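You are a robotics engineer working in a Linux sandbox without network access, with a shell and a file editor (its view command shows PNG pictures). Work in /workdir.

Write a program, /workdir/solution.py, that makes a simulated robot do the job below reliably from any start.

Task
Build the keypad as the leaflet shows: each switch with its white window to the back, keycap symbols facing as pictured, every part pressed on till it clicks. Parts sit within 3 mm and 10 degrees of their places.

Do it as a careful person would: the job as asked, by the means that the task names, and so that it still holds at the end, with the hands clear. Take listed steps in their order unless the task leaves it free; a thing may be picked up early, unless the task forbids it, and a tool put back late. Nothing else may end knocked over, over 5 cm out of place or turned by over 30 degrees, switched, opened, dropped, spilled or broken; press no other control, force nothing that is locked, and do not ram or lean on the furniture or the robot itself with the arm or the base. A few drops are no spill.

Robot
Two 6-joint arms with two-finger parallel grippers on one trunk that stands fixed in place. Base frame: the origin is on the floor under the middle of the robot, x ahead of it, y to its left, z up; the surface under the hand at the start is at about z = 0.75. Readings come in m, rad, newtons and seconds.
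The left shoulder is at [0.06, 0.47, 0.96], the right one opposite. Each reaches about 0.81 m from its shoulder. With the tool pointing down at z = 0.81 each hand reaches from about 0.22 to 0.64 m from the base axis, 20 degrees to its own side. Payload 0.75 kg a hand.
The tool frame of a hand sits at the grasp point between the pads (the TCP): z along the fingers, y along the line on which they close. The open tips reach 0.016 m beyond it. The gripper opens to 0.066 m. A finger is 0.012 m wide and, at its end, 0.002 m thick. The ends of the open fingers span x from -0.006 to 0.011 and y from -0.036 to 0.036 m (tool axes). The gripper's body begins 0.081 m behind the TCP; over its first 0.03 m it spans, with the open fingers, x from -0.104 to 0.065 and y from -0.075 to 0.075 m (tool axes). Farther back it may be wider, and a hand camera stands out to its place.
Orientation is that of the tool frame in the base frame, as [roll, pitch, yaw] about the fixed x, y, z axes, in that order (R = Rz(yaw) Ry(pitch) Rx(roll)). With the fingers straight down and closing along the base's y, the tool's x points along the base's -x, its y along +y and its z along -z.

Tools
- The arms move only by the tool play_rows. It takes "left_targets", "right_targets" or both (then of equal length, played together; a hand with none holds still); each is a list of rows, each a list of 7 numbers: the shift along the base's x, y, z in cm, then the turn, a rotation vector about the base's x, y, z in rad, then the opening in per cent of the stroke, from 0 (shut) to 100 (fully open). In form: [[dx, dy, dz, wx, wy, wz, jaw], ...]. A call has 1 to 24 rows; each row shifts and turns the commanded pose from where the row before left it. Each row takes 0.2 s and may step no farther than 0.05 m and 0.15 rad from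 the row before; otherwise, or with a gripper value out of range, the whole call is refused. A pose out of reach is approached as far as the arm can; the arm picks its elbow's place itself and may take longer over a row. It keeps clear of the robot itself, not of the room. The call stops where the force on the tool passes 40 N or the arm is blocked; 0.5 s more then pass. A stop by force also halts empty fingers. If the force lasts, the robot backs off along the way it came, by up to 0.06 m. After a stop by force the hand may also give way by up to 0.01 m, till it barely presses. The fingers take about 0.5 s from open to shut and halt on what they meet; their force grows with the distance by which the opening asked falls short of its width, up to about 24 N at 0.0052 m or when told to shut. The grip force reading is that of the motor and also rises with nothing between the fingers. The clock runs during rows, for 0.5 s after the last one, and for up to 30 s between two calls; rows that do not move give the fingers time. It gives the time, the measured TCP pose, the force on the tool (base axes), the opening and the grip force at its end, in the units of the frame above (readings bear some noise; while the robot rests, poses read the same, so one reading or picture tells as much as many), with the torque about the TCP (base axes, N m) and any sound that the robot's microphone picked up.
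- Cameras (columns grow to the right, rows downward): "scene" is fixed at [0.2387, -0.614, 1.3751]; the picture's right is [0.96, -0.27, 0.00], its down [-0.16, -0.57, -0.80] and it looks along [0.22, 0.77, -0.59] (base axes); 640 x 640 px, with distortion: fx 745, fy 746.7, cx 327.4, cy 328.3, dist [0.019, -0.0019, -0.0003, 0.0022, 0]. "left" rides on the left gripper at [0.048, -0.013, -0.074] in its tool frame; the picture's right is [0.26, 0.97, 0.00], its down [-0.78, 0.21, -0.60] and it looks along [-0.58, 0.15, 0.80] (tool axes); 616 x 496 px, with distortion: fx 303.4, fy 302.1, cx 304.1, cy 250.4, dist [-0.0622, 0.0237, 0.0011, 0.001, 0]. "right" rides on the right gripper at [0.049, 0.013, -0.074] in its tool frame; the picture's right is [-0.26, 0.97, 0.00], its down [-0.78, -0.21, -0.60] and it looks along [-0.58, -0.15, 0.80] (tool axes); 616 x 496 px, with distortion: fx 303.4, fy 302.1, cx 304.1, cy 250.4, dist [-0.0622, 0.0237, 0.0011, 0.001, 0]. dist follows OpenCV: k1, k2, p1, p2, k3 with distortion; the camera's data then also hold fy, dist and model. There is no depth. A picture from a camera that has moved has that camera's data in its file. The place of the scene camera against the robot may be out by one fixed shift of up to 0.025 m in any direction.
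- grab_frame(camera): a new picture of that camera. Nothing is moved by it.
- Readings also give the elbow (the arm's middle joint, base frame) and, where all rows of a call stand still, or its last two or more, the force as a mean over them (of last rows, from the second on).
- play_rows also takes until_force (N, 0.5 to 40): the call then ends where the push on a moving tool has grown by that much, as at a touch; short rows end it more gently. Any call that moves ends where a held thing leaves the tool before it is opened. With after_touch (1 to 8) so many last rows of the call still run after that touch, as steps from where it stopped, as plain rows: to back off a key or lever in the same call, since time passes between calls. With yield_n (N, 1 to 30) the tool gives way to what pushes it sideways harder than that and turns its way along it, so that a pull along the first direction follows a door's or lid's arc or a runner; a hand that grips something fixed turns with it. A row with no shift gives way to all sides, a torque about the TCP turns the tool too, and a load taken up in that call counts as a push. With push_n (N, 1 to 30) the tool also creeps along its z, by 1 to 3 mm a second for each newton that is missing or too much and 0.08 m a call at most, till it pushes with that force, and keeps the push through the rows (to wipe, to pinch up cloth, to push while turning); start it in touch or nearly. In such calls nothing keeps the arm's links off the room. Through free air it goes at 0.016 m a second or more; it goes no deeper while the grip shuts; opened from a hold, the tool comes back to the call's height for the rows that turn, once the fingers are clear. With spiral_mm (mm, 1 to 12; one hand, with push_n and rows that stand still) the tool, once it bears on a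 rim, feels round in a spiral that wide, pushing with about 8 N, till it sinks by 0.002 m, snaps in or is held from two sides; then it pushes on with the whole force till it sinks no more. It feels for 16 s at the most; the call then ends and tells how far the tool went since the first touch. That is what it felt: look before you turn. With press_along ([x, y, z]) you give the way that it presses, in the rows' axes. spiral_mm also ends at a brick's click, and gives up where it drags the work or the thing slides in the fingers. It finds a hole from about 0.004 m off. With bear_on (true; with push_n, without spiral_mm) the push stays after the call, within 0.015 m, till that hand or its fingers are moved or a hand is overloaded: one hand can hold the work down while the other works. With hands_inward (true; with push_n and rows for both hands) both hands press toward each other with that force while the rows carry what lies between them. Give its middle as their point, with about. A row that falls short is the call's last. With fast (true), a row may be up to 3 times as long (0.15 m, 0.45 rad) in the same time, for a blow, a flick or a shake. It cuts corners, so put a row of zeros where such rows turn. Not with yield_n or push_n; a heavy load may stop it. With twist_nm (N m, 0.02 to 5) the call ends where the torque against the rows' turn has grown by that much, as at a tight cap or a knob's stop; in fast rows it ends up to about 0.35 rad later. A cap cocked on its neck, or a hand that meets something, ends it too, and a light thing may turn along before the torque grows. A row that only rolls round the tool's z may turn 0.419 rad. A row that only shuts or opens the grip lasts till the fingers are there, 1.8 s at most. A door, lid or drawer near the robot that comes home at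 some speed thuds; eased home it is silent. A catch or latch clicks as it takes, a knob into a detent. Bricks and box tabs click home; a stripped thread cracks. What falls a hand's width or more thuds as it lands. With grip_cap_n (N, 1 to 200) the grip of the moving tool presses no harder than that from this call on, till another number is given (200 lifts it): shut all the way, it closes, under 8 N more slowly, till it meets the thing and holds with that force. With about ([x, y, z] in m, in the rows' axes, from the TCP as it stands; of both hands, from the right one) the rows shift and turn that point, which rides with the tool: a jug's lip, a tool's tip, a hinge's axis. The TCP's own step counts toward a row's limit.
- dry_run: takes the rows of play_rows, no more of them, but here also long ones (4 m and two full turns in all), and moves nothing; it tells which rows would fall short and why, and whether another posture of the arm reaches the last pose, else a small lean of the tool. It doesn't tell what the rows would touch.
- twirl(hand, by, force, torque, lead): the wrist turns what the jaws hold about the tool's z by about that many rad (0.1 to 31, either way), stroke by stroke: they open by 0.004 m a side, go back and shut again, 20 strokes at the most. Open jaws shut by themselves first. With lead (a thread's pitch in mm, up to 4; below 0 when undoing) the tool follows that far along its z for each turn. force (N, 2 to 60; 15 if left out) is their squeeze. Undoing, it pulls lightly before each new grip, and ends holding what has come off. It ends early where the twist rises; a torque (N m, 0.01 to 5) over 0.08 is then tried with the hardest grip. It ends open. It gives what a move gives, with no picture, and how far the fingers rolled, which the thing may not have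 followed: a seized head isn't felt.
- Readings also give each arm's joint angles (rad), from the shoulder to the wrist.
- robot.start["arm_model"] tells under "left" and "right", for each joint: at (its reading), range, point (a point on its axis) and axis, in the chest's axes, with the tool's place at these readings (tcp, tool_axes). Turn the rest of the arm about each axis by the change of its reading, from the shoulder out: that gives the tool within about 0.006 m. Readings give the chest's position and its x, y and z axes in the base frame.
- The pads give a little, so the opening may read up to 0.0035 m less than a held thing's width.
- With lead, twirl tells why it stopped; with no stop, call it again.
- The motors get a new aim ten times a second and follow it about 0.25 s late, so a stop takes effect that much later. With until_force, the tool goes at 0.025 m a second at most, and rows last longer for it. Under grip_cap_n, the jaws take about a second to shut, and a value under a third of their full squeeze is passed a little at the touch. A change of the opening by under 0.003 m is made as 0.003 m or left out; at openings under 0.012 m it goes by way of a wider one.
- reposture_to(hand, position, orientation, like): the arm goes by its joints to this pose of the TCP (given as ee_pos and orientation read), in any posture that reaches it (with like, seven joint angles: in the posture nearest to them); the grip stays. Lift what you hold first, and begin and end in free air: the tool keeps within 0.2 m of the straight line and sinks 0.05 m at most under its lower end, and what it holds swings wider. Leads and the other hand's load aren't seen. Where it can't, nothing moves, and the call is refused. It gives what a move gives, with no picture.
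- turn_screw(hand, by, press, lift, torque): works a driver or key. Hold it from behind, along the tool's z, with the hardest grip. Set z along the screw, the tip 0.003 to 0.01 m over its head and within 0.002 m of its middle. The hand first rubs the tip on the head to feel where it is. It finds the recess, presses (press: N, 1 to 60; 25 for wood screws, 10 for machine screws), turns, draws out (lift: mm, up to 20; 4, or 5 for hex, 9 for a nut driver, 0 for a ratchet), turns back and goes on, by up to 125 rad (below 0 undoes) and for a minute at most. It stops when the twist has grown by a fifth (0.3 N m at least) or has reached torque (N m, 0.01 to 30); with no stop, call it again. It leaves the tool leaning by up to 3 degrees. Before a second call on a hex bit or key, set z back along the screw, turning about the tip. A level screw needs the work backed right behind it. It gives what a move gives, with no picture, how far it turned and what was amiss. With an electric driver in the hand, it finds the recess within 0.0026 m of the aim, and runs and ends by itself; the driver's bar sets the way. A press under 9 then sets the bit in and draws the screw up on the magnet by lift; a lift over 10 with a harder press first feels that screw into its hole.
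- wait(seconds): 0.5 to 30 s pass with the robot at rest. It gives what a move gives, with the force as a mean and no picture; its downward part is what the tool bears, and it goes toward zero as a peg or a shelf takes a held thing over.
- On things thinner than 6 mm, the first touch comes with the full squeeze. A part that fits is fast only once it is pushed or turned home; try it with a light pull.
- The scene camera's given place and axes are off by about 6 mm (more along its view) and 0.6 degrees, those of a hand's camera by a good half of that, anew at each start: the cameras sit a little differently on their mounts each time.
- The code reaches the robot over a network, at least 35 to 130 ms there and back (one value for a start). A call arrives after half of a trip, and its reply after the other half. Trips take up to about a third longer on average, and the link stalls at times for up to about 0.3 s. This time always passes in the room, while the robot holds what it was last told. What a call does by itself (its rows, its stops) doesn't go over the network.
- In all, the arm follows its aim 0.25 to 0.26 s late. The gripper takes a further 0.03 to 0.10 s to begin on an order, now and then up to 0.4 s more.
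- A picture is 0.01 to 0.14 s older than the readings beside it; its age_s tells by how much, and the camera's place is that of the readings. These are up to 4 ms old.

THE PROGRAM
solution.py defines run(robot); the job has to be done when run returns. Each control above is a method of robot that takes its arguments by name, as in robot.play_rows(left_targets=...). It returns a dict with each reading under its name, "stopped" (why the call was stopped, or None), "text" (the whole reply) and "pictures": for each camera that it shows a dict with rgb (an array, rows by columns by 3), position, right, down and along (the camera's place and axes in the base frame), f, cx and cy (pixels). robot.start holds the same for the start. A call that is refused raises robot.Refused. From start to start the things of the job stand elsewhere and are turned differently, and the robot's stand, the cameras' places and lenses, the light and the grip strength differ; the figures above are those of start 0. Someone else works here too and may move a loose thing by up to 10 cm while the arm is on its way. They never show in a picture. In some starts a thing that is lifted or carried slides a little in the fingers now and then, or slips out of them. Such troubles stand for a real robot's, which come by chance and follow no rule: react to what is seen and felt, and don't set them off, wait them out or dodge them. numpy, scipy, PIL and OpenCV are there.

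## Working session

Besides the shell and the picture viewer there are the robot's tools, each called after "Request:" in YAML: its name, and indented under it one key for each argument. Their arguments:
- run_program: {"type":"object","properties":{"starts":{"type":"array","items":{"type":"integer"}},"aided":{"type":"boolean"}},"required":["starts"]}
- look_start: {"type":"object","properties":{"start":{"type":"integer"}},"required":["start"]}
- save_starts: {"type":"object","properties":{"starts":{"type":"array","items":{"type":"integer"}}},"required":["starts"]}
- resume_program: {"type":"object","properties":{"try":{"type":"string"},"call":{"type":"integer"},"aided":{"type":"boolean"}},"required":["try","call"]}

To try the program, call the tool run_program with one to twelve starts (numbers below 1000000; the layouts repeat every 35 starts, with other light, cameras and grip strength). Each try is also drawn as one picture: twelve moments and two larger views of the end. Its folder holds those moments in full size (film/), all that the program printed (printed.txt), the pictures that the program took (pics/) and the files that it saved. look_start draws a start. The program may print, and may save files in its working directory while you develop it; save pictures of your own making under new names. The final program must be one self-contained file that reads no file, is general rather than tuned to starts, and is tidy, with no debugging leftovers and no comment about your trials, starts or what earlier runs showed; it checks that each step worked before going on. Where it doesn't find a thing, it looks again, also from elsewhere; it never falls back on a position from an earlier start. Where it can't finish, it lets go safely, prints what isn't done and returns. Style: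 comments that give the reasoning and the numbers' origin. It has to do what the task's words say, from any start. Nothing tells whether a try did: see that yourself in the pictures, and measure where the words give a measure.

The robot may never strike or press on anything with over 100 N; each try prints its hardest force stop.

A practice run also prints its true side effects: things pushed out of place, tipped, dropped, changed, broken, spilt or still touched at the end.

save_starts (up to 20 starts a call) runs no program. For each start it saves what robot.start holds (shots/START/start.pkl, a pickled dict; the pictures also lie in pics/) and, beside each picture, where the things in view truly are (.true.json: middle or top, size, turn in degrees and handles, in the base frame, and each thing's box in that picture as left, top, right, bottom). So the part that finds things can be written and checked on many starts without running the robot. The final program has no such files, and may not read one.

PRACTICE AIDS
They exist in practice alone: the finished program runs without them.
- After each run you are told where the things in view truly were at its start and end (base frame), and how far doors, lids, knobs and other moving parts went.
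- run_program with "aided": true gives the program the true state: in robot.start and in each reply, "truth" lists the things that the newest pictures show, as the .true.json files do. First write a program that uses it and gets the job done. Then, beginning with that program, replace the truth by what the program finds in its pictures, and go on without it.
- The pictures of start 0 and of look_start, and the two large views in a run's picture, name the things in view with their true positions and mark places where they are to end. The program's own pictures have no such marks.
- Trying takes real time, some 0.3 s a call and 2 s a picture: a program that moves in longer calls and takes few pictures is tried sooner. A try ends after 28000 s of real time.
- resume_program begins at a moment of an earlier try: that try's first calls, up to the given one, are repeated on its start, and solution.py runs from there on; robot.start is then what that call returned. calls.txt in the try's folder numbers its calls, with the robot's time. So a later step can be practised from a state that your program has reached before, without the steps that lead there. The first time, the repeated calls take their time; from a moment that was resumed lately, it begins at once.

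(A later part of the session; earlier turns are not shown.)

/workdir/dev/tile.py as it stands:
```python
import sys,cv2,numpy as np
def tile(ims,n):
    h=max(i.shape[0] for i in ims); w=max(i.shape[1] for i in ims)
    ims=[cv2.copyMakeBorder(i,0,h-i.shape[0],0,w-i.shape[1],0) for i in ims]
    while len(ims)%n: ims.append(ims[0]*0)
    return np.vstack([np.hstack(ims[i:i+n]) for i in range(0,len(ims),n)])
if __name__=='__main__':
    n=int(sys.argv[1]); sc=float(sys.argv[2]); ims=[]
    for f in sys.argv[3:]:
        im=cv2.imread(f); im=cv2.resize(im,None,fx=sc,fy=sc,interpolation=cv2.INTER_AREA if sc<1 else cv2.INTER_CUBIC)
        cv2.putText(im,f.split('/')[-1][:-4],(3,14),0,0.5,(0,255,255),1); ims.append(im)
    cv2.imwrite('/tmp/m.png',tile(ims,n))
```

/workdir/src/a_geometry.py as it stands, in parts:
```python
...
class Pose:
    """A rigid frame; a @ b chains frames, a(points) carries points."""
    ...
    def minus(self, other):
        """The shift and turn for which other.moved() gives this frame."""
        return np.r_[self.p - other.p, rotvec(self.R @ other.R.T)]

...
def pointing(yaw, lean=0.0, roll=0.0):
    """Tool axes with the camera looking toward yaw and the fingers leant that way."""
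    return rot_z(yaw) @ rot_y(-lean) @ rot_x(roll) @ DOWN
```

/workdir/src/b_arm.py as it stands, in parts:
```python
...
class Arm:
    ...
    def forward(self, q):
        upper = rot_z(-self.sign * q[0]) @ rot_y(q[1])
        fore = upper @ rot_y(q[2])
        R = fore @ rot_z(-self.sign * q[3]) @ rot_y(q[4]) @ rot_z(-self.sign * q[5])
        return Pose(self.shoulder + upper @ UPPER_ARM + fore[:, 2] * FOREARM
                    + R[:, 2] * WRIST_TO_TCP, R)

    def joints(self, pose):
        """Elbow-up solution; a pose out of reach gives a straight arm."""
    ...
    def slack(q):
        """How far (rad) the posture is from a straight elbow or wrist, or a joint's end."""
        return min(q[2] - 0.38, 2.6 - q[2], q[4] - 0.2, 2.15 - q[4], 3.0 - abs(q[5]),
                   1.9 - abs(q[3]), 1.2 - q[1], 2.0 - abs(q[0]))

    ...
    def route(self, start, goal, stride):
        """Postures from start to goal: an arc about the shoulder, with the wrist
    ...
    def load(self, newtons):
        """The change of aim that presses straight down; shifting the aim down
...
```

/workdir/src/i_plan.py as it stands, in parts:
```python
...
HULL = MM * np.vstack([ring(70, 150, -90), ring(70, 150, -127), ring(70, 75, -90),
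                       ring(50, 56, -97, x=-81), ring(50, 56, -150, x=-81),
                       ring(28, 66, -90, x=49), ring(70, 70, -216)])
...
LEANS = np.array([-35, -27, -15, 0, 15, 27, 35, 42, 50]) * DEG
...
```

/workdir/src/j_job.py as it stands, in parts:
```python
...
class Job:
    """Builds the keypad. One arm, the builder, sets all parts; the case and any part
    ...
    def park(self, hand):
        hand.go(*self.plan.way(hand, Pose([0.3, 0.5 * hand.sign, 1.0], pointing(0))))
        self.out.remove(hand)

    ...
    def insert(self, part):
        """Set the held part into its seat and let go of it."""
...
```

```bash
cd /workdir; cut -c1-170 runs/027_start58/out.txt | grep -v "press \|landed" | sed -n '9,150p'
```

```text
51s v9 builder [3.6 5.9]
58s v10 spot case 0.71 [440.4  66.  771.9] y148 T0 ERR [ 1.4 -1.  -0.1] y-1 T0
58s v10 ferry case 2.6 left y-32/l-0 -> [270.  30. 750.] y-90/l-0
60s v11 track case 0.63 [440.5  70.  770.7] y148 T1 ERR [ 1.5  3.  -1.3] y-1 T0
62s v12 track case 0.59 [441.5  69.9 772.1] y148 T1 ERR [2.5 2.9 0.1] y-1 T0
70s v12 gripped case 53.8 [ 0.5 -0.8 -0.5]
77s v12 set down case [1.1 1.5 5.4] [-0.8  3.2 13.1] 1.19
83s v13 spot case 0.67 [270.   29.3 771.7] y90 T1 ERR [ 1.   0.3 -0.3] y-2 T0
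83s v13 level left [-0.1 -1.   0. ] 1.58
87s v14 spot blue switch 1.73 [294.  303.9 760.1] y-12 T0 ERR [1.  0.9 1.1] y-1 T0
91s v15 track blue switch 1.6 [294.4 305.8 760. ] y-12 T1 ERR [1.4 2.8 1. ] y-1 T0
93s v16 track blue switch 1.57 [294.1 306.4 759.3] y-12 T0 ERR [1.1 3.4 0.3] y-1 T0
97s v16 gripped blue switch 14.4 [-0.2  0.2 -0.6]
102s v17 in hand blue switch 1.56 [-1.5  0.1 -3.7] [-0.4 -0.7]
102s v17 track case 0.78 [271.1  33.6 771.9] y90 T0 ERR [ 2.1  4.6 -0.1] y-2 T0
102s v17 gauge [ 1.4  2.1 47.2] [ 1.1 -0.3 -1.4] TRUE [ 1.1  2.3 48. ] y-1 T4 F [-5.6 12.6  0.1]
104s v18 in hand blue switch 1.47 [-1.3 -0.  -4.2] [-0.6 -0.8]
104s v18 track case 0.65 [271.9  34.2 772. ] y90 T0 ERR [ 2.9  5.2 -0. ] y-2 T0
104s v18 gauge [-3.1 -1.  10.7] [0.7 0.5 0.7] TRUE [-3.  -0.6 11. ] y1 T3 F [ 1.6 -1.1  1.8]
118s v19 in hand blue switch 1.47 [-1.1 -0.1 -4.5] [-0.5  0.5]
118s v19 SETBACK the blue switch has slid up between the fingers
131s v20 set down blue switch [-0.  -0.9  1.3] [ 1.7 -0.9 11.1] 0.67
137s v21 spot case 0.8 [270.2  32.3 772.6] y90 T1 ERR [1.2 3.3 0.6] y-2 T0
140s v22 spot blue switch 1.69 [389.8  89.  760.5] y-60 T0 ERR [1.8 3.  1.5] y-1 T0
142s v23 track blue switch 1.62 [390.5  89.3 760.2] y-60 T0 ERR [2.5 3.3 1.2] y-1 T0
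144s v24 track blue switch 1.41 [390.9  89.4 760.1] y-60 T0 ERR [2.9 3.4 1.1] y-1 T0
147s v24 gripped blue switch 14.4 [ 0.1 -0.4  0. ]
154s v25 in hand blue switch 1.54 [ 0.8 -0.1 -2.7] [-0.6 -1. ]
154s v25 track case 0.78 [271.2  33.4 771.9] y90 T0 ERR [ 2.2  4.4 -0.1] y-2 T0
154s v25 gauge [-3.1 -0.8 48.2] [ 0.4 -1.6 -1.3] TRUE [-3.  -0.6 48. ] y-1 T4 F [-3.6 10.4 -1.8]
155s v26 in hand blue switch 1.54 [ 0.9 -0.2 -2.9] [-0.9 -1. ]
155s v26 track case 0.66 [271.7  33.8 771.8] y90 T0 ERR [ 2.7  4.8 -0.2] y-2 T0
155s v26 gauge [-4.8 -0.6 15.6] [0.8 0.2 0.2] TRUE [-5.   0.5 15. ] y1 T3 F [ 1.  -1.1  3. ]
156s v27 in hand blue switch 1.49 [ 0.8 -0.1 -2.9] [-0.9 -1.4]
156s v27 track case 0.66 [271.1  34.  771.5] y90 T0 ERR [ 2.1  5.  -0.5] y-2 T0
156s v27 gauge [-0.7 -0.5  8.2] [-0.2 -0.4 -0. ] TRUE [-1.   0.4  8. ] y1 T3 F [  4.9 -10.4  -1.9]
161s v28 in hand blue switch 1.55 [ 0.5 -0.  -2.3] [-0.6 -2.1]
161s v28 track case 0.65 [270.3  35.3 772.4] y90 T0 ERR [3.3 5.3 0.4] y-1 T0
161s v28 gauge [ 0.4 -0.4  2.8] [ 0.1 -1.7  0.3] TRUE [ 0.  -0.3  3. ] y2 T3 F [0.3 2.7 5.9]
165s v29 track case 0.7 [267.1  35.2 771.7] y90 T0 ERR [ 2.1  4.2 -0.3] y-2 T0
165s v29 inspect blue switch 1.59 [ 0.  -0.3  1.7] [-1.1 -1.2 -0.8] TRUE [0.  0.3 2. ] y0 T0
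177s v30 track case 0.62 [266.7  36.3 772.4] y90 T1 ERR [1.7 5.3 0.4] y-2 T0
177s v30 inspect blue switch 1.58 [ 0.9  0.2 -0.8] [-1.7 -2.7 -0.3] TRUE [0.  0.3 1. ] y0 T0
177s v30 SEATED blue switch TRUE [0.  0.3 1. ] y0 T0
179s v31 spot case 0.7 [266.6  34.4 772.1] y90 T0 ERR [1.6 3.4 0.1] y-2 T0
183s v32 spot orange switch 1.67 [493.1 166.7 760.4] y-139 T0 ERR [1.1 2.7 1.4] y-2 T0
183s v32 ferry orange switch 0.2 left y-139/l-15 -> [350. 150. 750.] y-60/l-15
193s v33 track orange switch 1.71 [493.7 167.  760.2] y-139 T1 ERR [1.7 3.  1.2] y-2 T0
194s v34 track orange switch 1.7 [493.7 167.6 759.7] y-138 T1 ERR [1.7 3.6 0.7] y-1 T0
197s v34 gripped orange switch 14.4 [ 0.   0.8 -1. ]
205s v34 set down orange switch [0.9 0.  1. ] [ 2.1 -1.   7.8] 0.56
210s v35 spot orange switch 1.83 [351.  149.4 761. ] y-60 T0 ERR [1.  2.4 2. ] y-1 T0
212s v36 track orange switch 1.78 [351.8 149.7 761.1] y-60 T0 ERR [1.8 2.7 2.1] y-1 T0
214s v37 track orange switch 1.67 [352.3 149.5 760.2] y-60 T0 ERR [2.3 2.5 1.2] y-1 T0
220s v37 gripped orange switch 14.4 [ 0.  -0.2 -0.2]
226s v38 in hand orange switch 1.59 [-0.2  0.  -2.7] [-0.4 -2. ]
226s v38 track case 0.68 [266.5  35.2 772.1] y90 T3 ERR [1.5 4.2 0.1] y-2 T0
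226s v38 gauge [ 1.1 -5.3 49.4] [ 3.5 -0.7 -0.3] TRUE [-0.1 -2.3 49. ] y0 T3 F [-1.2  4.6  0.7]
228s v39 in hand orange switch 1.69 [-0.1 -0.1 -3.1] [-0.4 -1.8]
228s v39 track case 0.69 [267.1  35.3 771.6] y90 T2 ERR [ 2.1  4.3 -0.4] y-2 T0
228s v39 gauge [-3.6 -0.6 12.8] [-0.6  1.1  0.3] TRUE [-4.  -0.2 12. ] y1 T2 F [ 1.6 -1.1  2.6]
233s v40 in hand orange switch 1.69 [-0.4  0.  -2.7] [-0.4 -1.9]
233s v40 track case 0.69 [267.   35.5 771.7] y90 T1 ERR [ 2.   5.5 -0.3] y-2 T0
233s v40 gauge [ 0.1 -0.   4.3] [-1.4 -0.3 -0.1] TRUE [1.  0.6 4. ] y1 T1 F [-0.6 -1.   8.4]
238s v41 track case 0.65 [266.7  34.9 771.9] y90 T0 ERR [ 1.7  4.9 -0.1] y-2 T0
238s v41 inspect orange switch 1.56 [-0.3 -0.2  2.4] [-0.4 -0.5 -0.5] TRUE [0.  0.7 2. ] y-1 T0
248s v42 track case 0.68 [266.7  35.  772.3] y90 T1 ERR [1.7 5.  0.3] y-2 T0
248s v42 inspect orange switch 1.61 [-0.2 -0.1  1. ] [-0.9 -0.7 -0.5] TRUE [1.  0.6 1. ] y-1 T0
248s v42 SEATED orange switch TRUE [1.  0.6 1. ] y-1 T0
250s v43 spot case 0.66 [266.9  33.8 771.8] y90 T0 ERR [ 1.9  3.8 -0.2] y-2 T0
255s v44 spot purple switch 1.69 [444.9 339.1 761. ] y-67 T0 ERR [-0.1  1.1  2. ] y-1 T0
261s v45 track purple switch 0.0 none
261s v45 SETBACK the purple switch is no longer there
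269s v46 spot case 0.73 [265.8  33.7 772.8] y90 T1 ERR [0.8 3.7 0.8] y-2 T0
273s v47 spot purple switch 1.37 [502.5 329.2 761.7] y-76 T34 ERR [-1.5 -0.8  3.7] y-4 T33
276s v48 spot purple switch 1.57 [504.7 329.5 759.1] y-72 T28 ERR [ 0.7 -0.5  1.1] y0 T33
276s v48 ferry purple switch 0.1 left y-162/l-0 -> [350. 130. 750.] y-60/l-27
282s v49 track purple switch 1.53 [503.7 329.8 759.5] y-73 T32 ERR [-0.3 -0.2  1.5] y-1 T33
283s v50 track purple switch 1.5 [503.  329.1 758.5] y-74 T36 ERR [-1.  -0.9  0.5] y-2 T33
287s v50 gripped purple switch 14.2 [-0.3  0.1  0.3]
295s v50 set down purple switch [ 1.5 -1.6 -0.5] [ 0.9 -1.5  2.4] 9.53
300s v51 spot purple switch 1.73 [350.8 127.6 759.4] y30 T0 ERR [1.8 2.6 0.4] y-1 T0
304s v52 track purple switch 1.69 [350.2 128.9 760.5] y30 T0 ERR [1.2 3.9 1.5] y-1 T0
306s v53 track purple switch 1.72 [350.4 129.3 760. ] y29 T0 ERR [1.4 4.3 1. ] y-2 T0
309s v53 gripped purple switch 14.4 [-0.3  0.6 -0.6]
313s v54 in hand purple switch 1.64 [-0.7  0.1 -2.9] [ 0.3 -0.3]
313s v54 track case 0.73 [266.   34.9 772.4] y90 T1 ERR [1.  4.9 0.4] y-2 T0
313s v54 gauge [-1.7  1.7 48.6] [ 0.3 -1.  -0.7] TRUE [-1.9  3.1 49. ] y-1 T0 F [-4.3  5.5  1.4]
315s v55 in hand purple switch 1.6 [-0.8  0.1 -2.8] [ 0.4 -0.9]
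315s v55 track case 0.73 [266.8  35.  772.1] y90 T1 ERR [1.8 5.  0.1] y-2 T0
315s v55 gauge [-4.1  1.1 11.5] [-2.  -0.2 -0.3] TRUE [-4.   1.1 11. ] y-1 T1 F [ 0.7 -1.3  2.9]
316s v56 in hand purple switch 1.52 [-0.7  0.  -3. ] [ 0.5 -0.8]
316s v56 track case 0.58 [266.4  35.3 772.3] y90 T2 ERR [1.4 5.3 0.3] y-2 T0
316s v56 gauge [-0.5 -0.3  9.6] [ 2.7 -0.5 -0.2] TRUE [-0.1  0.  10. ] y0 T1 F [-0.2 -2.1  0.8]
317s v57 in hand purple switch 1.55 [-0.7  0.1 -3. ] [ 0.3 -0.2]
317s v57 track case 0.62 [265.8  35.1 772.3] y90 T0 ERR [0.8 5.1 0.3] y-2 T0
317s v57 gauge [0.8 0.3 6.2] [-1.5  1.4  0.4] TRUE [1. 1. 6.] y0 T2 F [ 4.9 -9.5 -4.8]
321s v58 in hand purple switch 1.66 [-0.9  0.2 -2.7] [ 0.3 -0.9]
321s v58 track case 0.63 [266.1  35.8 772.2] y90 T2 ERR [2.1 4.8 0.2] y-2 T0
321s v58 gauge [0.4 0.3 3.4] [0.7 0.9 0.1] TRUE [-0.1  0.   4. ] y0 T2 F [-0.8  3.3  5.7]
326s v59 track case 0.67 [265.4  35.4 772. ] y90 T0 ERR [1.4 4.4 0. ] y-2 T0
326s v59 inspect purple switch 1.69 [0.4 0.  0.7] [-0.8 -0.8  0.3] TRUE [-0.1  0.   2. ] y0 T0
335s v60 track case 0.66 [265.5  35.6 772.1] y90 T0 ERR [1.5 4.6 0.1] y-2 T0
335s v60 inspect purple switch 1.64 [0.1 0.1 0.3] [ 0.3 -0.3  0.2] TRUE [-0.1  0.   1. ] y0 T0
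335s v60 SEATED purple switch TRUE [-0.1  0.   1. ] y0 T0
337s v61 spot case 0.66 [266.4  35.  771.9] y90 T0 ERR [ 2.4  4.  -0.1] y-2 T0
341s v62 spot yellow cap 1.76 [403.7 231.9 765.5] y-101 T1 ERR [0.7 2.9 1.5] y-2 T0
348s v63 track yellow cap 1.66 [404.3 230.6 766.2] y-100 T0 ERR [1.3 1.6 2.2] y-1 T0
350s v64 track yellow cap 1.67 [404.3 230.9 766.1] y-101 T0 ERR [1.3 1.9 2.1] y-2 T0
354s v64 gripped yellow cap 16.8 [-0.2  0.4  0.2]
362s v65 in hand yellow cap 1.72 [-0.3  0.  -2.7] [-0.3  0.6]
362s v65 track case 0.72 [266.5  35.5 772.1] y90 T0 ERR [2.5 4.5 0.1] y-2 T0
362s v65 gauge [ 0.7  0.6 55.9] [0.3 0.4 0. ] TRUE [ 1.1  1.3 54. ] y0 T1 F [-4.9  9.7 -0.1]
364s v66 in hand yellow cap 1.75 [-0.3 -0.  -2.8] [-0.2  0.8]
364s v66 track case 0.66 [267.2  35.9 772. ] y90 T0 ERR [ 3.2  4.9 -0. ] y-2 T0
364s v66 gauge [-2.2 -0.6 19.7] [-0.   0.7  0.3] TRUE [-2.  -0.6 18. ] y0 T1 F [ 1.3 -1.1  2.8]
377s v67 in hand yellow cap 1.76 [-0.4  0.  -2.6] [-0.3  0.5]
377s v67 track case 0.62 [266.7  35.7 772.3] y90 T0 ERR [2.7 4.7 0.3] y-2 T0
377s v67 gauge [-0.8 -0.1 13.6] [ 0.5 -0.2  0. ] TRUE [ 0.   0.3 13. ] y0 T1 F [-0.5 -0.5  7.2]
384s v68 track case 0.59 [266.5  35.2 772.2] y90 T0 ERR [2.5 4.2 0.2] y-2 T0
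384s v68 inspect yellow cap 1.66 [-0. -0.  0.] [ 0.4 -1.1 -0.3] TRUE [ 0.   0.3 12. ] y0 T0
384s v68 SEATED yellow cap TRUE [ 0.   0.3 12. ] y0 T0
386s v69 spot case 0.68 [266.1  35.1 772.2] y90 T0 ERR [2.1 4.1 0.2] y-2 T0
390s v70 spot green cap 1.79 [264.1 269.7 754.8] y162 T1 ERR [ 1.1  3.7 -0.2] y-2 T0
395s v71 track green cap 1.71 [264.8 269.6 757.1] y163 T1 ERR [1.8 3.6 2.1] y-1 T0
396s v72 track green cap 1.63 [265.  269.7 755.9] y163 T1 ERR [2.  3.7 0.9] y-1 T0
400s v72 gripped green cap 16.8 [-0.4 -0.2  0.3]
404s v72 SETBACK stopped in row 12 (left hand): the held thing left the tool; the commanded pose is now the measured one
409s v73 spot case 0.71 [265.2  34.2 772.4] y90 T1 ERR [1.2 3.2 0.4] y-2 T0
412s v74 spot green cap 1.43 [335.8 140.  759.4] y-81 T131 ERR [6.8 2.  4.4] y75 T180
415s v75 spot green cap 1.67 [330.8 140.3 756. ] y92 T178 ERR [1.8 2.3 1. ] y-112 T180
415s v75 ferry green cap 11.4 left y-173/l50 -> [390. 270. 750.] y-60/l-35
420s v76 track green cap 1.39 [331.1 138.8 759.9] y-126 T178 ERR [2.1 0.8 4.9] y30 T180
421s v77 track green cap 0.73 [337.  140.2 761.8] y77 T173 ERR [8.  2.2 6.8] y-127 T180
421s v77 SETBACK the green cap is no longer there
428s v78 spot case 0.71 [265.2  34.6 772.7] y90 T0 ERR [1.2 3.6 0.7] y-2 T0
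431s v79 spot green cap 1.34 [330.1 140.4 761.4] y11 T102 ERR [1.1 2.4 6.4] y167 T180
431s v79 ferry green cap 3.2 left y-161/l-35 -> [370. 250. 750.] y-120/l50
434s v80 track green cap 0.85 [331.4 141.4 761.4] y112 T92 ERR [2.4 3.4 6.4] y-92 T180
434s v80 SETBACK the green cap is no longer there
440s v81 spot case 0.72 [264.8  34.5 772.7] y90 T0 ERR [0.8 3.5 0.7] y-2 T0
443s v82 spot green cap 1.58 [331.5 139.9 757.4] y-137 T178 ERR [2.5 1.9 2.4] y19 T180
```

```bash
cd /workdir && cut -c1-150 runs/027_start58/out.txt | grep -v "press \|landed\|spot case" | sed -n '143,180p'; grep -n "orange\|SETB" runs/027_start47/out.txt | cut -c1-150 | sed -n '1,16p'; cat dev/ov.py
```

```text
476s v85 set down green cap [-0.4 -0.8  6. ] [-6.8  7.2 12.8] 95.96
486s v87 spot green cap 1.54 [340.5 140.7 764.4] y-6 T102 ERR [2.5 3.7 6.4] y-5 T104
486s v87 ferry green cap 4.1 left y176/l-35 -> [240. 140. 750.] y-150/l42
489s v88 track green cap 1.57 [341.7 143.5 767.9] y91 T103 ERR [3.7 6.5 9.9] y92 T104
490s v89 track green cap 1.56 [340.8 143.4 769.6] y93 T102 ERR [ 2.8  6.4 11.6] y94 T104
498s v89 gripped green cap 0.0 [ -1.3 -12.7  30. ]
498s v89 SETBACK the green cap was not gripped
507s v91 spot green cap 1.52 [340.2 140.1 764.3] y92 T102 ERR [2.2 3.1 6.3] y93 T104
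507s v91 ferry green cap 6.6 left y-167/l-35 -> [240. 140. 750.] y-150/l42
510s v92 track green cap 1.57 [342.3 141.5 762. ] y-90 T104 ERR [4.3 4.5 4. ] y-89 T104
511s v93 track green cap 1.56 [342.7 141.7 760. ] y90 T104 ERR [4.7 4.7 2. ] y91 T104
520s v93 gripped green cap 0.0 [-10.2  -7.5  39.1]
520s v93 SETBACK the green cap was not gripped
3:30s v7 survey leaflet 0.664 blueS:7 orangeS:7 purpleS:11,38 yellowC:8 greenC:12 redC:9,17 knob:206,235,9 case:4,245,182
8:51s v9 survey leaflet 0.660 blueS:17 orangeS:14 purpleS:31,25 yellowC:15 greenC:18 redC:3 knob:204,237,18 case:10,240,174
60:153s v30 spot orange switch 1.62 [394.3 -13.3 761.5] y-153 T0 ERR [2.3 0.7 2.5] y-2 T0
61:153s v30 ferry orange switch 0.2 left y-63/l15 -> [310.  50. 750.] y-60/l15
62:159s v31 track orange switch 1.69 [394.3 -11.6 759.8] y-152 T1 ERR [2.3 2.4 0.8] y-1 T0
63:160s v32 track orange switch 1.67 [394.  -11.5 759.7] y-152 T1 ERR [2.  2.5 0.7] y-1 T0
64:165s v32 gripped orange switch 14.5 [ 0.2  1.5 -0.7]
65:171s v32 set down orange switch [-0.   0.9 -0.2] [-4.1 10.4  7.9] 1.59
66:176s v33 spot orange switch 1.73 [309.5  50.  760.2] y-149 T1 ERR [1.5 3.  1.2] y-0 T0
67:180s v34 track orange switch 0.77 [311.7  51.7 757.4] y-150 T0 ERR [ 3.7  4.7 -1.6] y-1 T0
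68:180s v34 SETBACK the orange switch is no longer there
70:191s v36 spot orange switch -0.14 [309.9  50.4 760.4] y90 T134 ERR [1.9 3.4 1.4] y-121 T0
71:220s v44 survey leaflet 0.676 orangeS:3 purpleS:0,31 yellowC:5 greenC:4,26 redC:9 knob:4,23 case:5,402,371
72:227s v45 spot orange switch 1.56 [309.2  46.6 760.1] y-145 T0 ERR [ 1.2 -0.4  1.1] y4 T0
73:242s v46 track orange switch 0.4 [311.5  51.7 757.6] y-150 T1 ERR [ 3.5  4.7 -1.4] y-1 T0
74:242s v46 SETBACK the orange switch is no longer there
"""ov.py RUN cols zoom v1 v2 ...: overlays of the fits noted in those views."""
import sys; sys.path.insert(0,'/workdir/dev')
from data import *
from j_job import *
L=runlog(sys.argv[1]); cols=int(sys.argv[2]); half=int(sys.argv[3]); P={p.name:p for p in part_list()}; C=case_shape(); ims=[]
for i in map(int,sys.argv[4:]):
    d=L[i]; v=load(d); N=[n for n in d['notes'] if n[3] is not None]
    items=[(C if n[1]=='case' else P[n[1]].shape,n[3]) for n in N][::-1]
    cov=[v.covers[1 if d['side']=='left' else 0]] if d['held'] else v.covers
    if not N or half==0:
        im=(255*np.clip(v.rgb[:,:,::-1]/np.percentile(v.rgb,99.5),0,1)**.7).astype('uint8').copy()
        if N:
            for u in v.project(Outline(v,items,cov).points): cv2.circle(im,(int(u[0]),int(u[1])),0,(255,255,0),-1)
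    else:
        zoom=max(1,int(220/half)); o=v.project(N[0][3].p).astype(int)-half
        M=np.array([[zoom,0,(0.5-o[0])*zoom-.5],[0,zoom,(0.5-o[1])*zoom-.5]],float)
        im=cv2.warpAffine(v.rgb[:,:,::-1].astype('f'),M,(2*half*zoom,)*2,flags=cv2.INTER_CUBIC)
        im=(255*np.clip(im/max(np.percentile(im,99.7),1),0,1)**.7).astype('uint8')
        for u in (v.project(Outline(v,items,cov).points)-o+.5)*zoom-.5: cv2.circle(im,(int(u[0]*16),int(u[1]*16)),10,(255,255,0),-1,cv2.LINE_AA,4)
    ims.append(label(im,f"v{i} "+' '.join(f"{n[1][:6]} {n[2]:.2f}" for n in d['notes'])))
show(ims,cols)
```

```bash
cd /workdir && python dev/ov.py 027_start58 6 55 74 75 76 77 79 80 82 87 88 89 && cp /tmp/m.png /tmp/a.png && python dev/ov.py 027_start47 3 0 33 34 36
```

```text
(no output)
```

View /tmp/a.png

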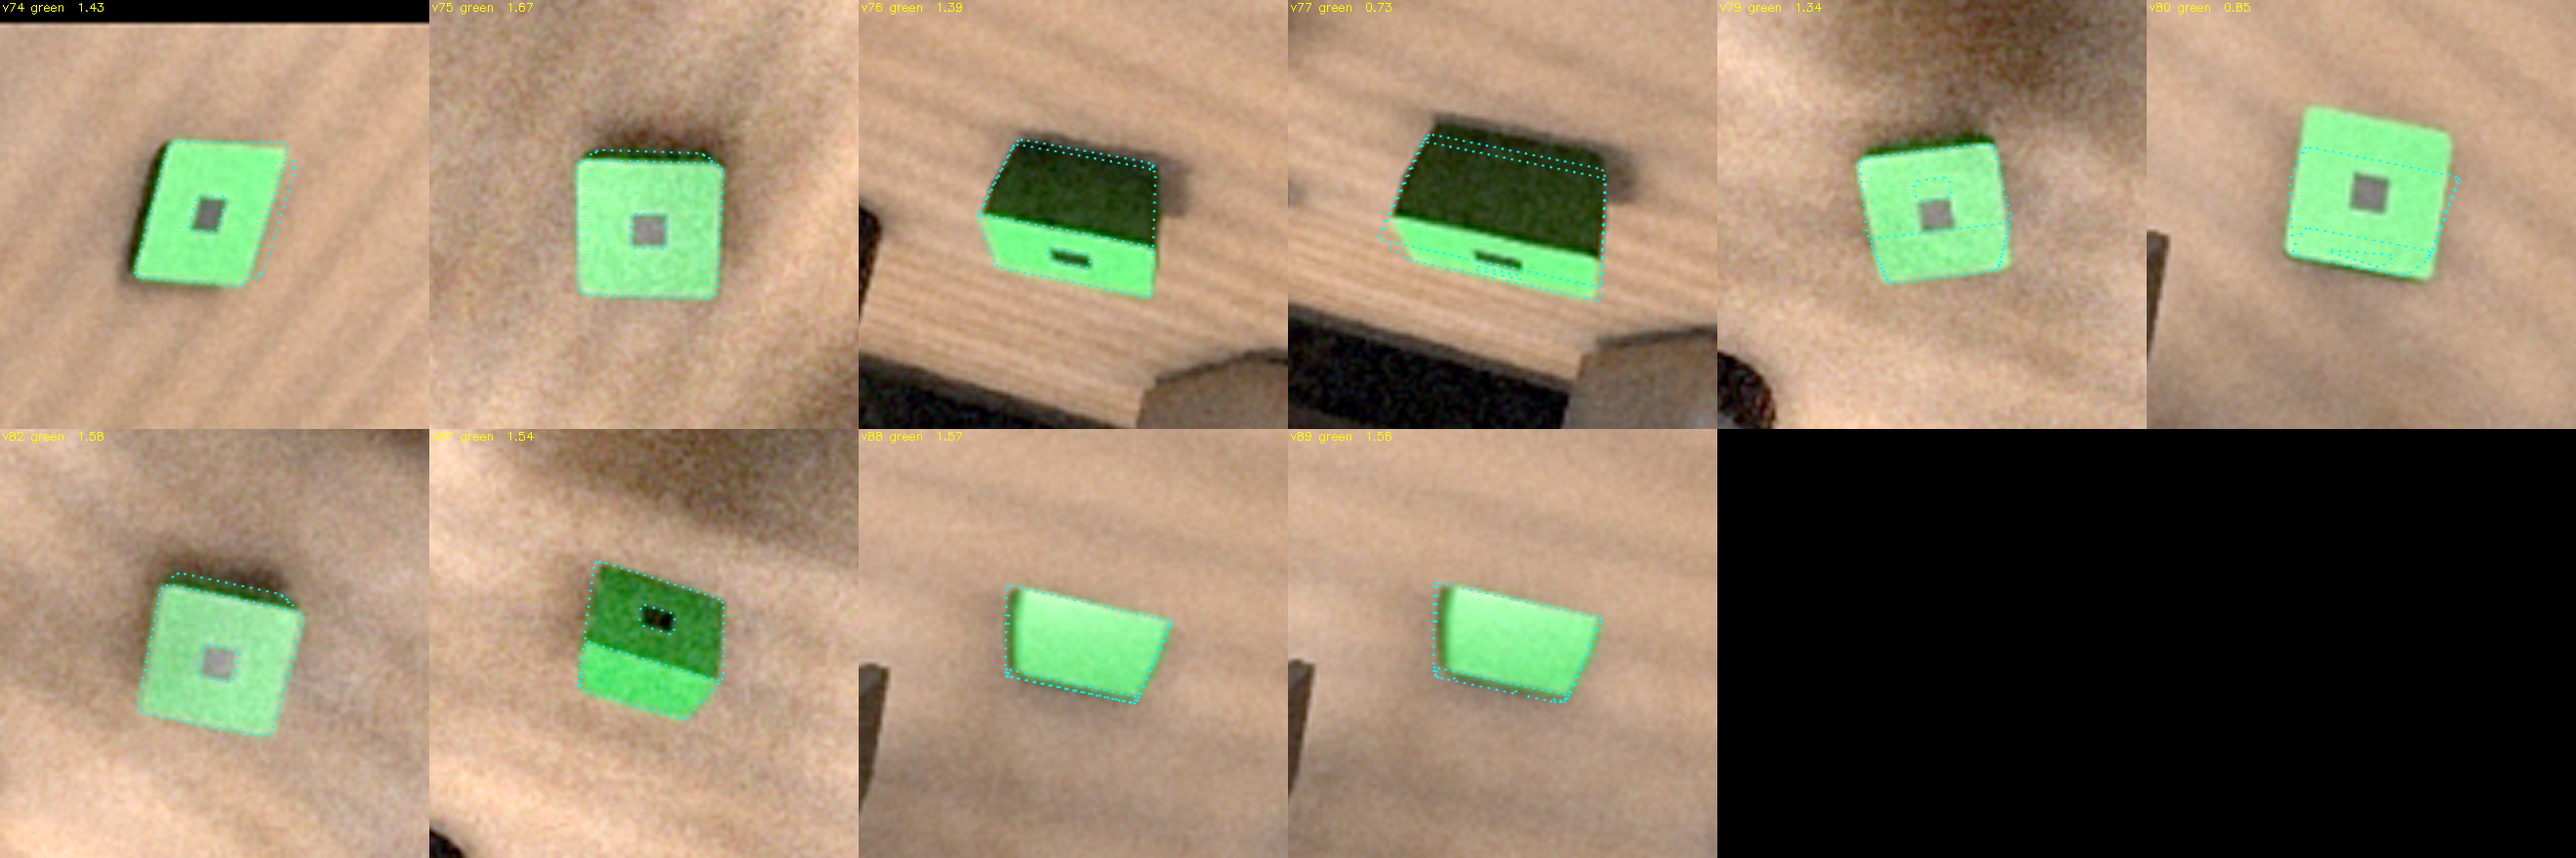

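View /tmp/m.png

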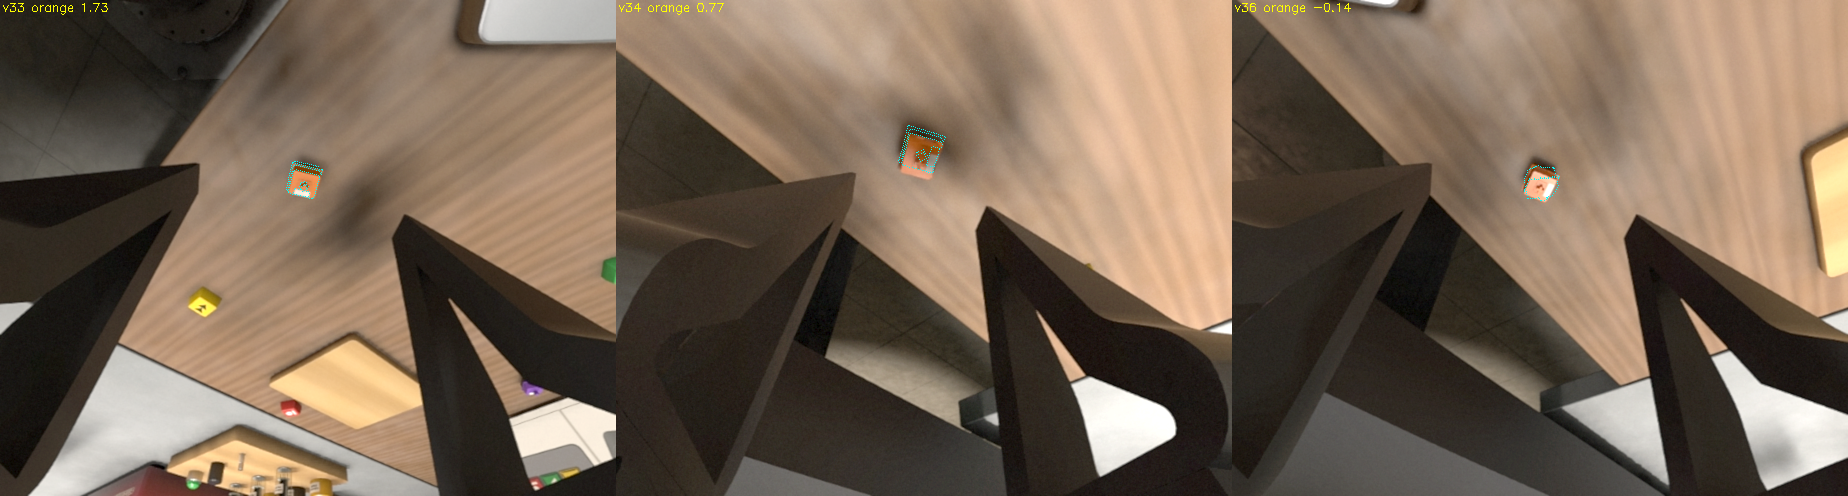

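```bash
cd /workdir && grep -n -A14 "v87 ferry" runs/027_start58/trace.txt | cut -c1-210; grep -n -B3 -A2 "passed its limit" runs/027_start58/trace.txt | cut -c1-200 | head -8; grep -B4 "v72 SETBACK" runs/027_start58/trace.txt | cut -c1-260; sed -n '/v82 spot/,/v85 set/p' runs/027_start58/out.txt | cut -c1-150; cat dev/data.py
```

```text
418:486s v87 ferry green cap 4.1 left y176/l-35 -> [240. 140. 750.] y-150/l42
419-   # l 8 [-51.8   4.9 -36.4] -> [320.4 141.4 806.6] F [ 0.8 -1.6  3.2] w 45.0 aim-q [ 4.4 19.5 -8.3 -9.1 -1.1 17.6]  
420-489s v88 track green cap 1.57 [341.7 143.5 767.9] y91 T103 ERR [3.7 6.5 9.9] y92 T104
421-   # l 4 [ 19.2  -0.4 -23.2] -> [320.4 141.9 806.5] F [ 1.5 -0.7  2.8] w 45.0 aim-q [-46.7  84.3 -40.3 -80.9 -46.8  58.8]  
422-490s v89 track green cap 1.56 [340.8 143.4 769.6] y93 T102 ERR [ 2.8  6.4 11.6] y94 T104
423-   # l 6 [ 6.6 -3.4 -1.4] -> [320.8 140.3 803.2] F [-3.9  5.1  5.9] w 45.0 aim-q [-42.6  69.4 -37.5 -62.7 -32.5  35.4]  
424-   # l 8 [ 12.9  -3.7 -10.5] -> [327.1 133.8 802.4] F [-7.6  8.8 14.3] w 33.0 aim-q [-39.3  84.6 -31.1 -78.8 -19.2  50.9]  
425-   # l 13 [ 9.  -2.6 -6. ] -> [340.4 130.6 798.4] F [-3.7  5.4 11.6] w 33.0 aim-q [-13.7  67.  -12.  -50.5   0.7  14.9]  
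426-   # l 2 [0. 0. 0.] -> [341.3 130.3 797.5] F [-2.   1.2  7.5] w 0.0 aim-q [ -3.7  45.   -4.7 -47.7  -2.3  24. ]  
427-498s v89 gripped green cap 0.0 [ -1.3 -12.7  30. ]
428-498s v89 SETBACK the green cap was not gripped
429-   # l 1 [ 0.4 -8.2 25.8] -> [341.3 129.2 810.9] F [ 0.2  0.2 -5.2] w 0.0 aim-q [  1.   16.9  -8.  -42.1  -6.6  16.7]  
430-   # l 2 [0. 0. 0.] -> [341.4 129.1 811.3] F [0.3 0.  0.8] w 9.9 aim-q [  0.3 -19.   -8.   -0.3   2.4  -0.7]  
431-   # l 6 [-6.4  0.1 45.2] -> [336.1 128.3 855.3] F [-1.1  1.1 -5.8] w 9.9 aim-q [  0.1 -22.9  -8.    5.8   1.9  -9.7]  
432-   # l 8 [-23.6 -88.5  23.7] -> [301.4  37.1 880.2] F [-6.9 10.7 -0.7] w 65.9 aim-q [ -6.6  -7.3 -16.3  -1.8  10.1   0.9]  
400-   # l 2 [ 0.1  0.5 33.1] -> [327.7 138.8 783.5] F [ 8.5 -6.2 -5. ] w 17.0 aim-q [  0.3 -36.1  -5.9  -4.    7.7   6.9]  
401-   # l 23 [ 38.6 117.6   0.1] -> [367.9 248.3 792.4] F [-3.6 -1.   3.5] w 17.0 aim-q [ -9.3  -0.6 -19.6   7.7  10.4  -7.5]  
402-   # l 3 [  2.3   2.4 -28.1] -> [368.4 249.4 772.4] F [-11.9   5.1  18.4] w 17.0 aim-q [ -0.7   8.  -22.5  -3.6 -13.8   2.2]  
403:   # l 6 [  0.1  -1.6 -16.7] -> [369.4 248.3 772.8] F [ 1.7 -0.2  1.9] w 17.0 aim-q [  9.5  24.  -18.7  -6.5 -44.   -2.1] stopped in row 6 (left hand): the force on the tool passed its limit at 40
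404:465s v84 SETBACK stopped in row 6 (left hand): the force on the tool passed its limit at 40 N (the readings are from after the stop); the commanded pose is now the measured one
405-   # l 1 [0. 0. 0.] -> [369.5 248.3 772.9] F [1.8 1.  1.9] w 17.0 aim-q [ -0.1 -19.1  -8.7  -0.3   3.3  -0.1]  
406-   # l 4 [-1.1  0.3 27.9] -> [369.8 248.8 795.3] F [ 7.1 -1.8 -5.7] w 17.0 aim-q [  0.  -35.3  -1.4   0.8   7.7   3.8]  
   # l 2 [0. 0. 0.] -> [264.7 269.5 754.6] F [-3.   0.9  4.3] w 16.8 aim-q [  0.3 -11.4  -7.9  -3.3   0.7   2.8]  
400s v72 gripped green cap 16.8 [-0.4 -0.2  0.3]
   # l 2 [ 2.4 -2.8 36.3] -> [263.6 270.4 784.2] F [-1.2  0.7 -6.2] w 16.8 aim-q [  0.2 -28.7 -15.4  -0.6   2.9  -2.8]  
   # l 14 [  -5.1 -252.2   42.9] -> [272.5  47.1 821.8] F [ 0.9 -0.8 -0.2] w 0.0 aim-q [  37.8   43.4 -138.1    3.3   57.9  -99.8] stopped in row 12 (left hand): the held thing left the tool; the commanded pose  
404s v72 SETBACK stopped in row 12 (left hand): the held thing left the tool; the commanded pose is now the measured one
443s v82 spot green cap 1.58 [331.5 139.9 757.4] y-137 T178 ERR [2.5 1.9 2.4] y19 T180
443s v82 ferry green cap 10.1 left y21/l-35 -> [370. 250. 750.] y-120/l50
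451s v83 track green cap 1.86 [330.1 139.1 757.9] y-102 T178 ERR [1.1 1.1 2.9] y54 T180
452s v84 track green cap 1.85 [330.4 139.5 757.5] y-80 T178 ERR [1.4 1.5 2.5] y76 T180
456s v84 gripped green cap 17.0 [0.3 0.2 0.5]
465s v84 SETBACK stopped in row 6 (left hand): the force on the tool passed its limit at 40 N (the readings are from after the stop); the commanded po
476s v85 set down green cap [-0.4 -0.8  6. ] [-6.8  7.2 12.8] 95.96
import sys; sys.path.insert(0,'/workdir/src'); sys.path.insert(0,'/workdir/dev')
import pickle,glob,numpy as np,cv2
from tile import tile
np.set_printoptions(precision=1,suppress=True,linewidth=170)
def logs(pat):
    out={}
    for f in sorted(glob.glob(f'/workdir/runs/{pat}/log.pkl')):
        out[f.split('/')[-2]]=pickle.load(open(f,'rb'))
    return out
def tr(d,name): return next((t for t in d['truth'] if t['name']==name),None)
def show(ims,n,f='/tmp/m.png'): cv2.imwrite(f,tile(ims,n))
def label(im,t): im=np.ascontiguousarray(im); cv2.putText(im,t,(2,11),0,0.4,(0,255,255),1); return im
from d_vision import *
def overlay(view,items,zoom=3,half=None,gam=.7,covers=None,pts=None):
    o,s=window(view,items,10)
    if half: o=(o+s//2-half); s=np.array([2*half,2*half])
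    M=np.array([[zoom,0,(0.5-o[0])*zoom-.5],[0,zoom,(0.5-o[1])*zoom-.5]],float)
    im=cv2.warpAffine(view.rgb[:,:,::-1].astype('f'),M,tuple(int(v) for v in s*zoom),flags=cv2.INTER_CUBIC)
    im=(255*np.clip(im/max(np.percentile(im,99.7),1),0,1)**gam).astype('uint8')
    line=Outline(view,items,view.covers if covers is None else covers)
    for u in (view.project(line.points)-o+.5)*zoom-.5:
        cv2.circle(im,(int(u[0]*16),int(u[1]*16)),9 if zoom<4 else 14,(255,255,0),-1,cv2.LINE_AA,4)
    return im
def load(d):
    rgb=cv2.imdecode(d['png'],1).astype('f')
    v=View(dict(d,rgb=rgb)); v.pose=d['campose']; v.hand=d['hand']; v.covers=list(d['covers'][:2]); v.width=d['width']; v.read=d['read']; return v
def runlog(pat): return pickle.load(open(sorted(glob.glob(f'/workdir/runs/{pat}/log.pkl'))[-1],'rb'))
```

```bash
cd /workdir && cat > solution.py <<'E'
import sys; sys.path.insert(0,'/workdir/src')
from j_job import *
import pickle
def run(robot):
    job=Job(robot); h=job.hands[0]; job.park(job.hands[1])
    h.go(Pose([0.38,0.25,0.9],pointing(-0.5)))
    rng=np.random.default_rng(1); out=[]
    while len(out)<700:
        near=len(out)<450
        p=[rng.uniform(.17,.36),rng.uniform(-.12,.45),rng.uniform(.755,.86)] if near else [rng.uniform(.25,.62),rng.uniform(-.1,.45),rng.uniform(.755,.8)]
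        pose=Pose(p,pointing(rng.uniform(-np.pi,np.pi),rng.choice(LEANS)))
        q=h.joints(pose)
        if h.slack(q)<-0.03: continue
        path=h.route(h.q,q,0.05); path=path[::-1][::max(1,len(path)//8)][::-1]
        last=h.forward(h.aim); rows=[]
        for a in path:
            n=h.forward(a); d=n.minus(last); last=n; rows.append(np.r_[d[:3]*100,d[3:],50].tolist())
        try: r=robot.dry_run(left_targets=rows); t=r['text']
        except robot.Refused as e: t='REFUSED '+str(e)
        out.append((pose.p,pose.R,q,len(rows),t))
    pickle.dump(out,open('dry.pkl','wb'))
E
```

```text
(no output)
```

Request:
run_program:
  starts: [58]
  aided: true

```text
start 58: the program ran to its end; ended at 38 s after 703 calls; force stops 0; side effects: none; picture: runs/028_start58/film.png
truly, at the start (base frame, m): keypad case middle [0.439, 0.067, 0.767], turned 149.0 degrees; blue key switch middle [0.293, 0.303, 0.759], turned -11.0 degrees; orange key switch middle [0.492, 0.164, 0.759], turned -137.0 degrees; purple key switch middle [0.445, 0.338, 0.759], turned -66.0 degrees; yellow keycap middle [0.403, 0.229, 0.764], turned -99.0 degrees; green keycap middle [0.263, 0.266, 0.755], turned 164.0 degrees; red keycap middle [0.317, 0.073, 0.755], turned -141.0 degrees; volume knob middle [0.284, 0.163, 0.758], turned -63.0 degrees; keycap rack middle [0.399, -0.07, 0.755], turned -90.0 degrees; leaflet middle [0.633, 0.05, 0.883], turned -89.0 degrees; fuse middle [0.407, -0.253, 0.77], turned -90.0 degrees; switch rack middle [0.399, 0.25, 0.755], turned -90.0 degrees; preamp valve middle [0.477, -0.253, 0.789], turned -90.0 degrees; fuse cap middle [0.407, -0.305, 0.78], turned -90.0 degrees; power valve middle [0.549, -0.253, 0.8], turned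 -90.0 degrees; preamp valve middle [0.477, -0.305, 0.789], turned -90.0 degrees
truly, at the end (base frame, m): keypad case middle [0.439, 0.067, 0.767], turned 149.0 degrees; blue key switch middle [0.293, 0.303, 0.759], turned -11.0 degrees; orange key switch middle [0.492, 0.164, 0.759], turned -137.0 degrees; purple key switch middle [0.445, 0.338, 0.759], turned -66.0 degrees; yellow keycap middle [0.403, 0.229, 0.764], turned -99.0 degrees; green keycap middle [0.263, 0.266, 0.755], turned 164.0 degrees; red keycap middle [0.317, 0.073, 0.755], turned -141.0 degrees; volume knob middle [0.284, 0.163, 0.758], turned -63.0 degrees; switch rack middle [0.399, 0.25, 0.755], turned -90.0 degrees; amplifier chassis middle [0.467, -0.59, 0.815], turned -90.0 degrees; pilot lamp lens middle [0.407, -0.357, 0.778], turned -90.0 degrees; preamp valve middle [0.477, -0.357, 0.789], turned -90.0 degrees; leaflet middle [0.633, 0.05, 0.883], turned -89.0 degrees; fuse cap middle [0.407, -0.305, 0.78], turned -90.0 degrees; red patch lead middle [0.335, 0.547, 0.754]; preamp valve middle [0.477, -0.305, 0.789], turned -90.0 degrees
```

```bash
cd /workdir && python - <<'E'
import pickle,re,collections
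D=pickle.load(open('runs/028_start58/dry.pkl','rb'))
C=collections.defaultdict(list)
for d in D: C[re.sub(r'-?[\d.]+','#',d[4])[:130]].append(d)
for k,v in sorted(C.items(),key=lambda kv:-len(kv[1]))[:7]: print(len(v),v[0][3],v[0][4][:520].replace('\n',' | '),'\n')
print(len(C))
E
```

```text
565 7 every row is in reach 

89 7 left hand would fall short: row 7 (row 7: the arm would meet the robot's body; short by 0.017 m and 0.052 rad; no clear posture reaches the last pose from here) 

30 9 left hand would fall short: row 8, 9 (row 8: the arm would meet the robot's body; short by 0.016 m and 0.157 rad; no clear posture reaches the last pose from here) 

14 14 left hand would fall short: row 12, 13, 14 (row 12: the arm would meet the robot's body; short by 0.018 m and 0.14 rad; no clear posture reaches the last pose from here) 

1 14 left hand would fall short: row 11, 12, 13, 14 (row 11: the arm would meet the robot's body; short by 0.015 m and 0.105 rad; no clear posture reaches the last pose from here) 

1 8 left hand would fall short: row 8 (row 8: the arm would meet the robot's body; short by 0.008 m and 0.035 rad; another posture of the arm reaches the last pose) 

6
```

```bash
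cd /workdir && cat > dev/body.py <<'E'
import sys; sys.path.insert(0,'/workdir/dev')
from data import *
from j_job import *
import re
D=pickle.load(open('runs/028_start58/dry.pkl','rb'))
bad=np.array(['fall short' in d[4] for d in D])
P=[Pose(d[0],d[1]) for d in D]
W=np.array([p([0,0,-0.2]) for p in P]); Hs=np.array([p(HULL) for p in P])
im=np.full((600,1400,3),255,'uint8')
for w,h,b in zip(W,Hs,bad):
    cv2.circle(im,(int(350-w[1]*1000+150),int(560-w[0]*1200)),3,(0,0,255) if b else (0,160,0),-1)
    m=h[np.argmin(h[:,0])]
    cv2.circle(im,(int(1050-m[1]*1000+150),int(560-m[0]*1200)),3,(0,0,255) if b else (0,160,0),-1)
for x in (0.1,0.15,0.2,0.25): cv2.line(im,(0,int(560-x*1200)),(1400,int(560-x*1200)),(0,0,0),1); cv2.putText(im,str(x),(0,int(558-x*1200)),0,.5,(0,0,0))
for o in (500,1200): cv2.line(im,(o,0),(o,600),(0,0,0),1)
cv2.imwrite('/tmp/m.png',im)
E
python dev/body.py
```

```text
(no output)
```

View /tmp/m.png

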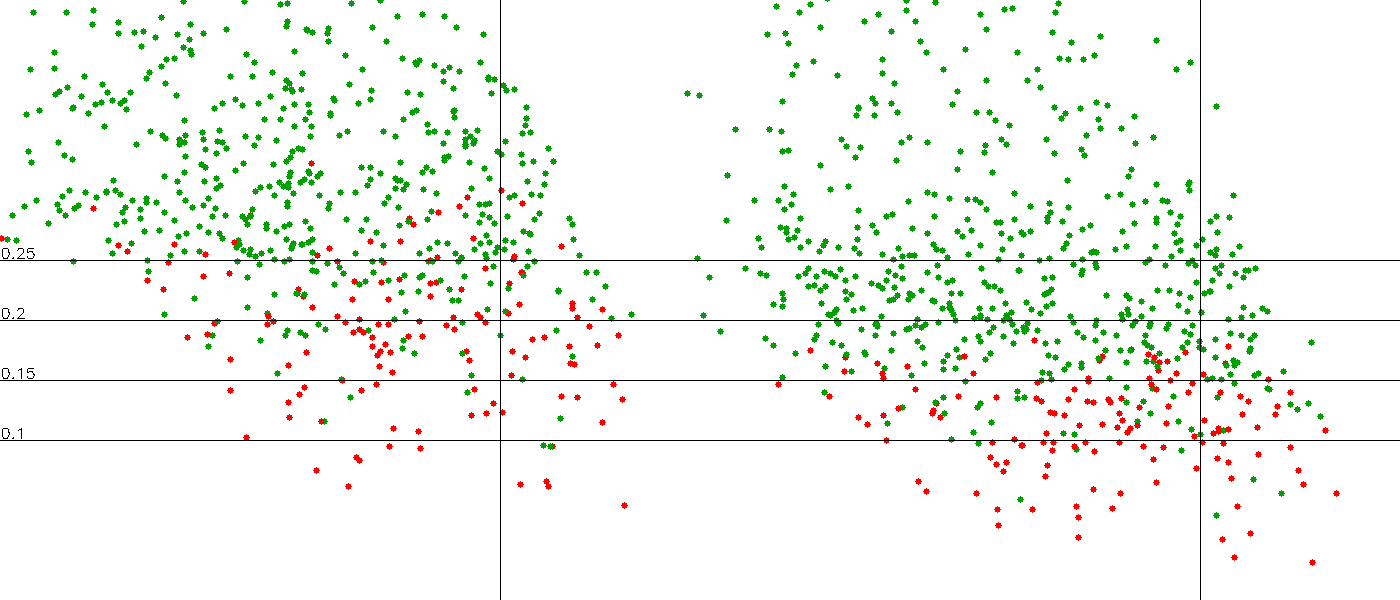

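```bash
cd /workdir && cat >> dev/body.py <<'E'
from scipy.optimize import minimize
pos=np.array([p.p for p in P]); R=np.array([p.R for p in P])
def pen(v):
    v=v.reshape(-1,4); pts=pos[:,None]+np.einsum('nij,kj->nki',R,v[:,:3])
    return (v[:,3]-pts[...,0])
def loss(v,v0):
    s=pen(v).max(1)/0.004; return np.logaddexp(0,np.where(bad,-s,s)).sum()+((v-v0)**2).sum()/0.04**2
v0=np.array([[0,0,-.2,.2],[.05,0,-.1,.18],[-.08,0,-.12,.17],[0,.06,-.11,.15],[0,-.06,-.11,.15]]).ravel()
r=minimize(loss,v0,args=(v0,),method='Powell'); r=minimize(loss,r.x,args=(v0,),method='BFGS')
print(r.x.reshape(-1,4)*1000); s=pen(r.x); m=s.max(1)
print('missed',np.sort(m[bad])[:8]*1000,'false',np.sort(m[~bad])[::-1][:12]*1000, np.bincount(s.argmax(1)[bad]))
for i in np.argsort(-m*~bad)[:6]: print(pos[i]*1000,s[i]*1000)
E
python dev/body.py
```

```text
[[   0.6   13.1  -68.2  218.3]
 [   0.1  -31.4  -21.4  196.4]
 [ -54.9  -51.8 -174.3  146.3]
 [ -14.4   81.  -120.5  153.1]
 [  -0.   -60.  -109.9  150. ]]
missed [-48.1 -28.  -22.1 -15.7 -13.1 -12.5 -12.4 -12.3] false [81.9 48.  44.  37.5 22.4 17.8 15.3 15.1 14.4 13.8 10.7 10. ] [54 38 18 24  1]
[210.2 -41.4 858.3] [46.5 -1.1 81.9 22.5  3.9]
[215.3 120.  845.1] [ 43.2 -23.6  32.4  48.  -39.4]
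[187.4  -0.3 859.1] [  44.   -22.1 -100.5   43.7  -96.8]
[225.7  18.9 850.4] [ 37.5 -36.2 -48.8  31.7 -51.8]
[246.5 -69.5 844.9] [ 22.4 -30.    3.6 -20.7  -5.7]
[222.6 252.1 838.7] [  17.8  -45.2 -119.4    1.3  -96.7]
```

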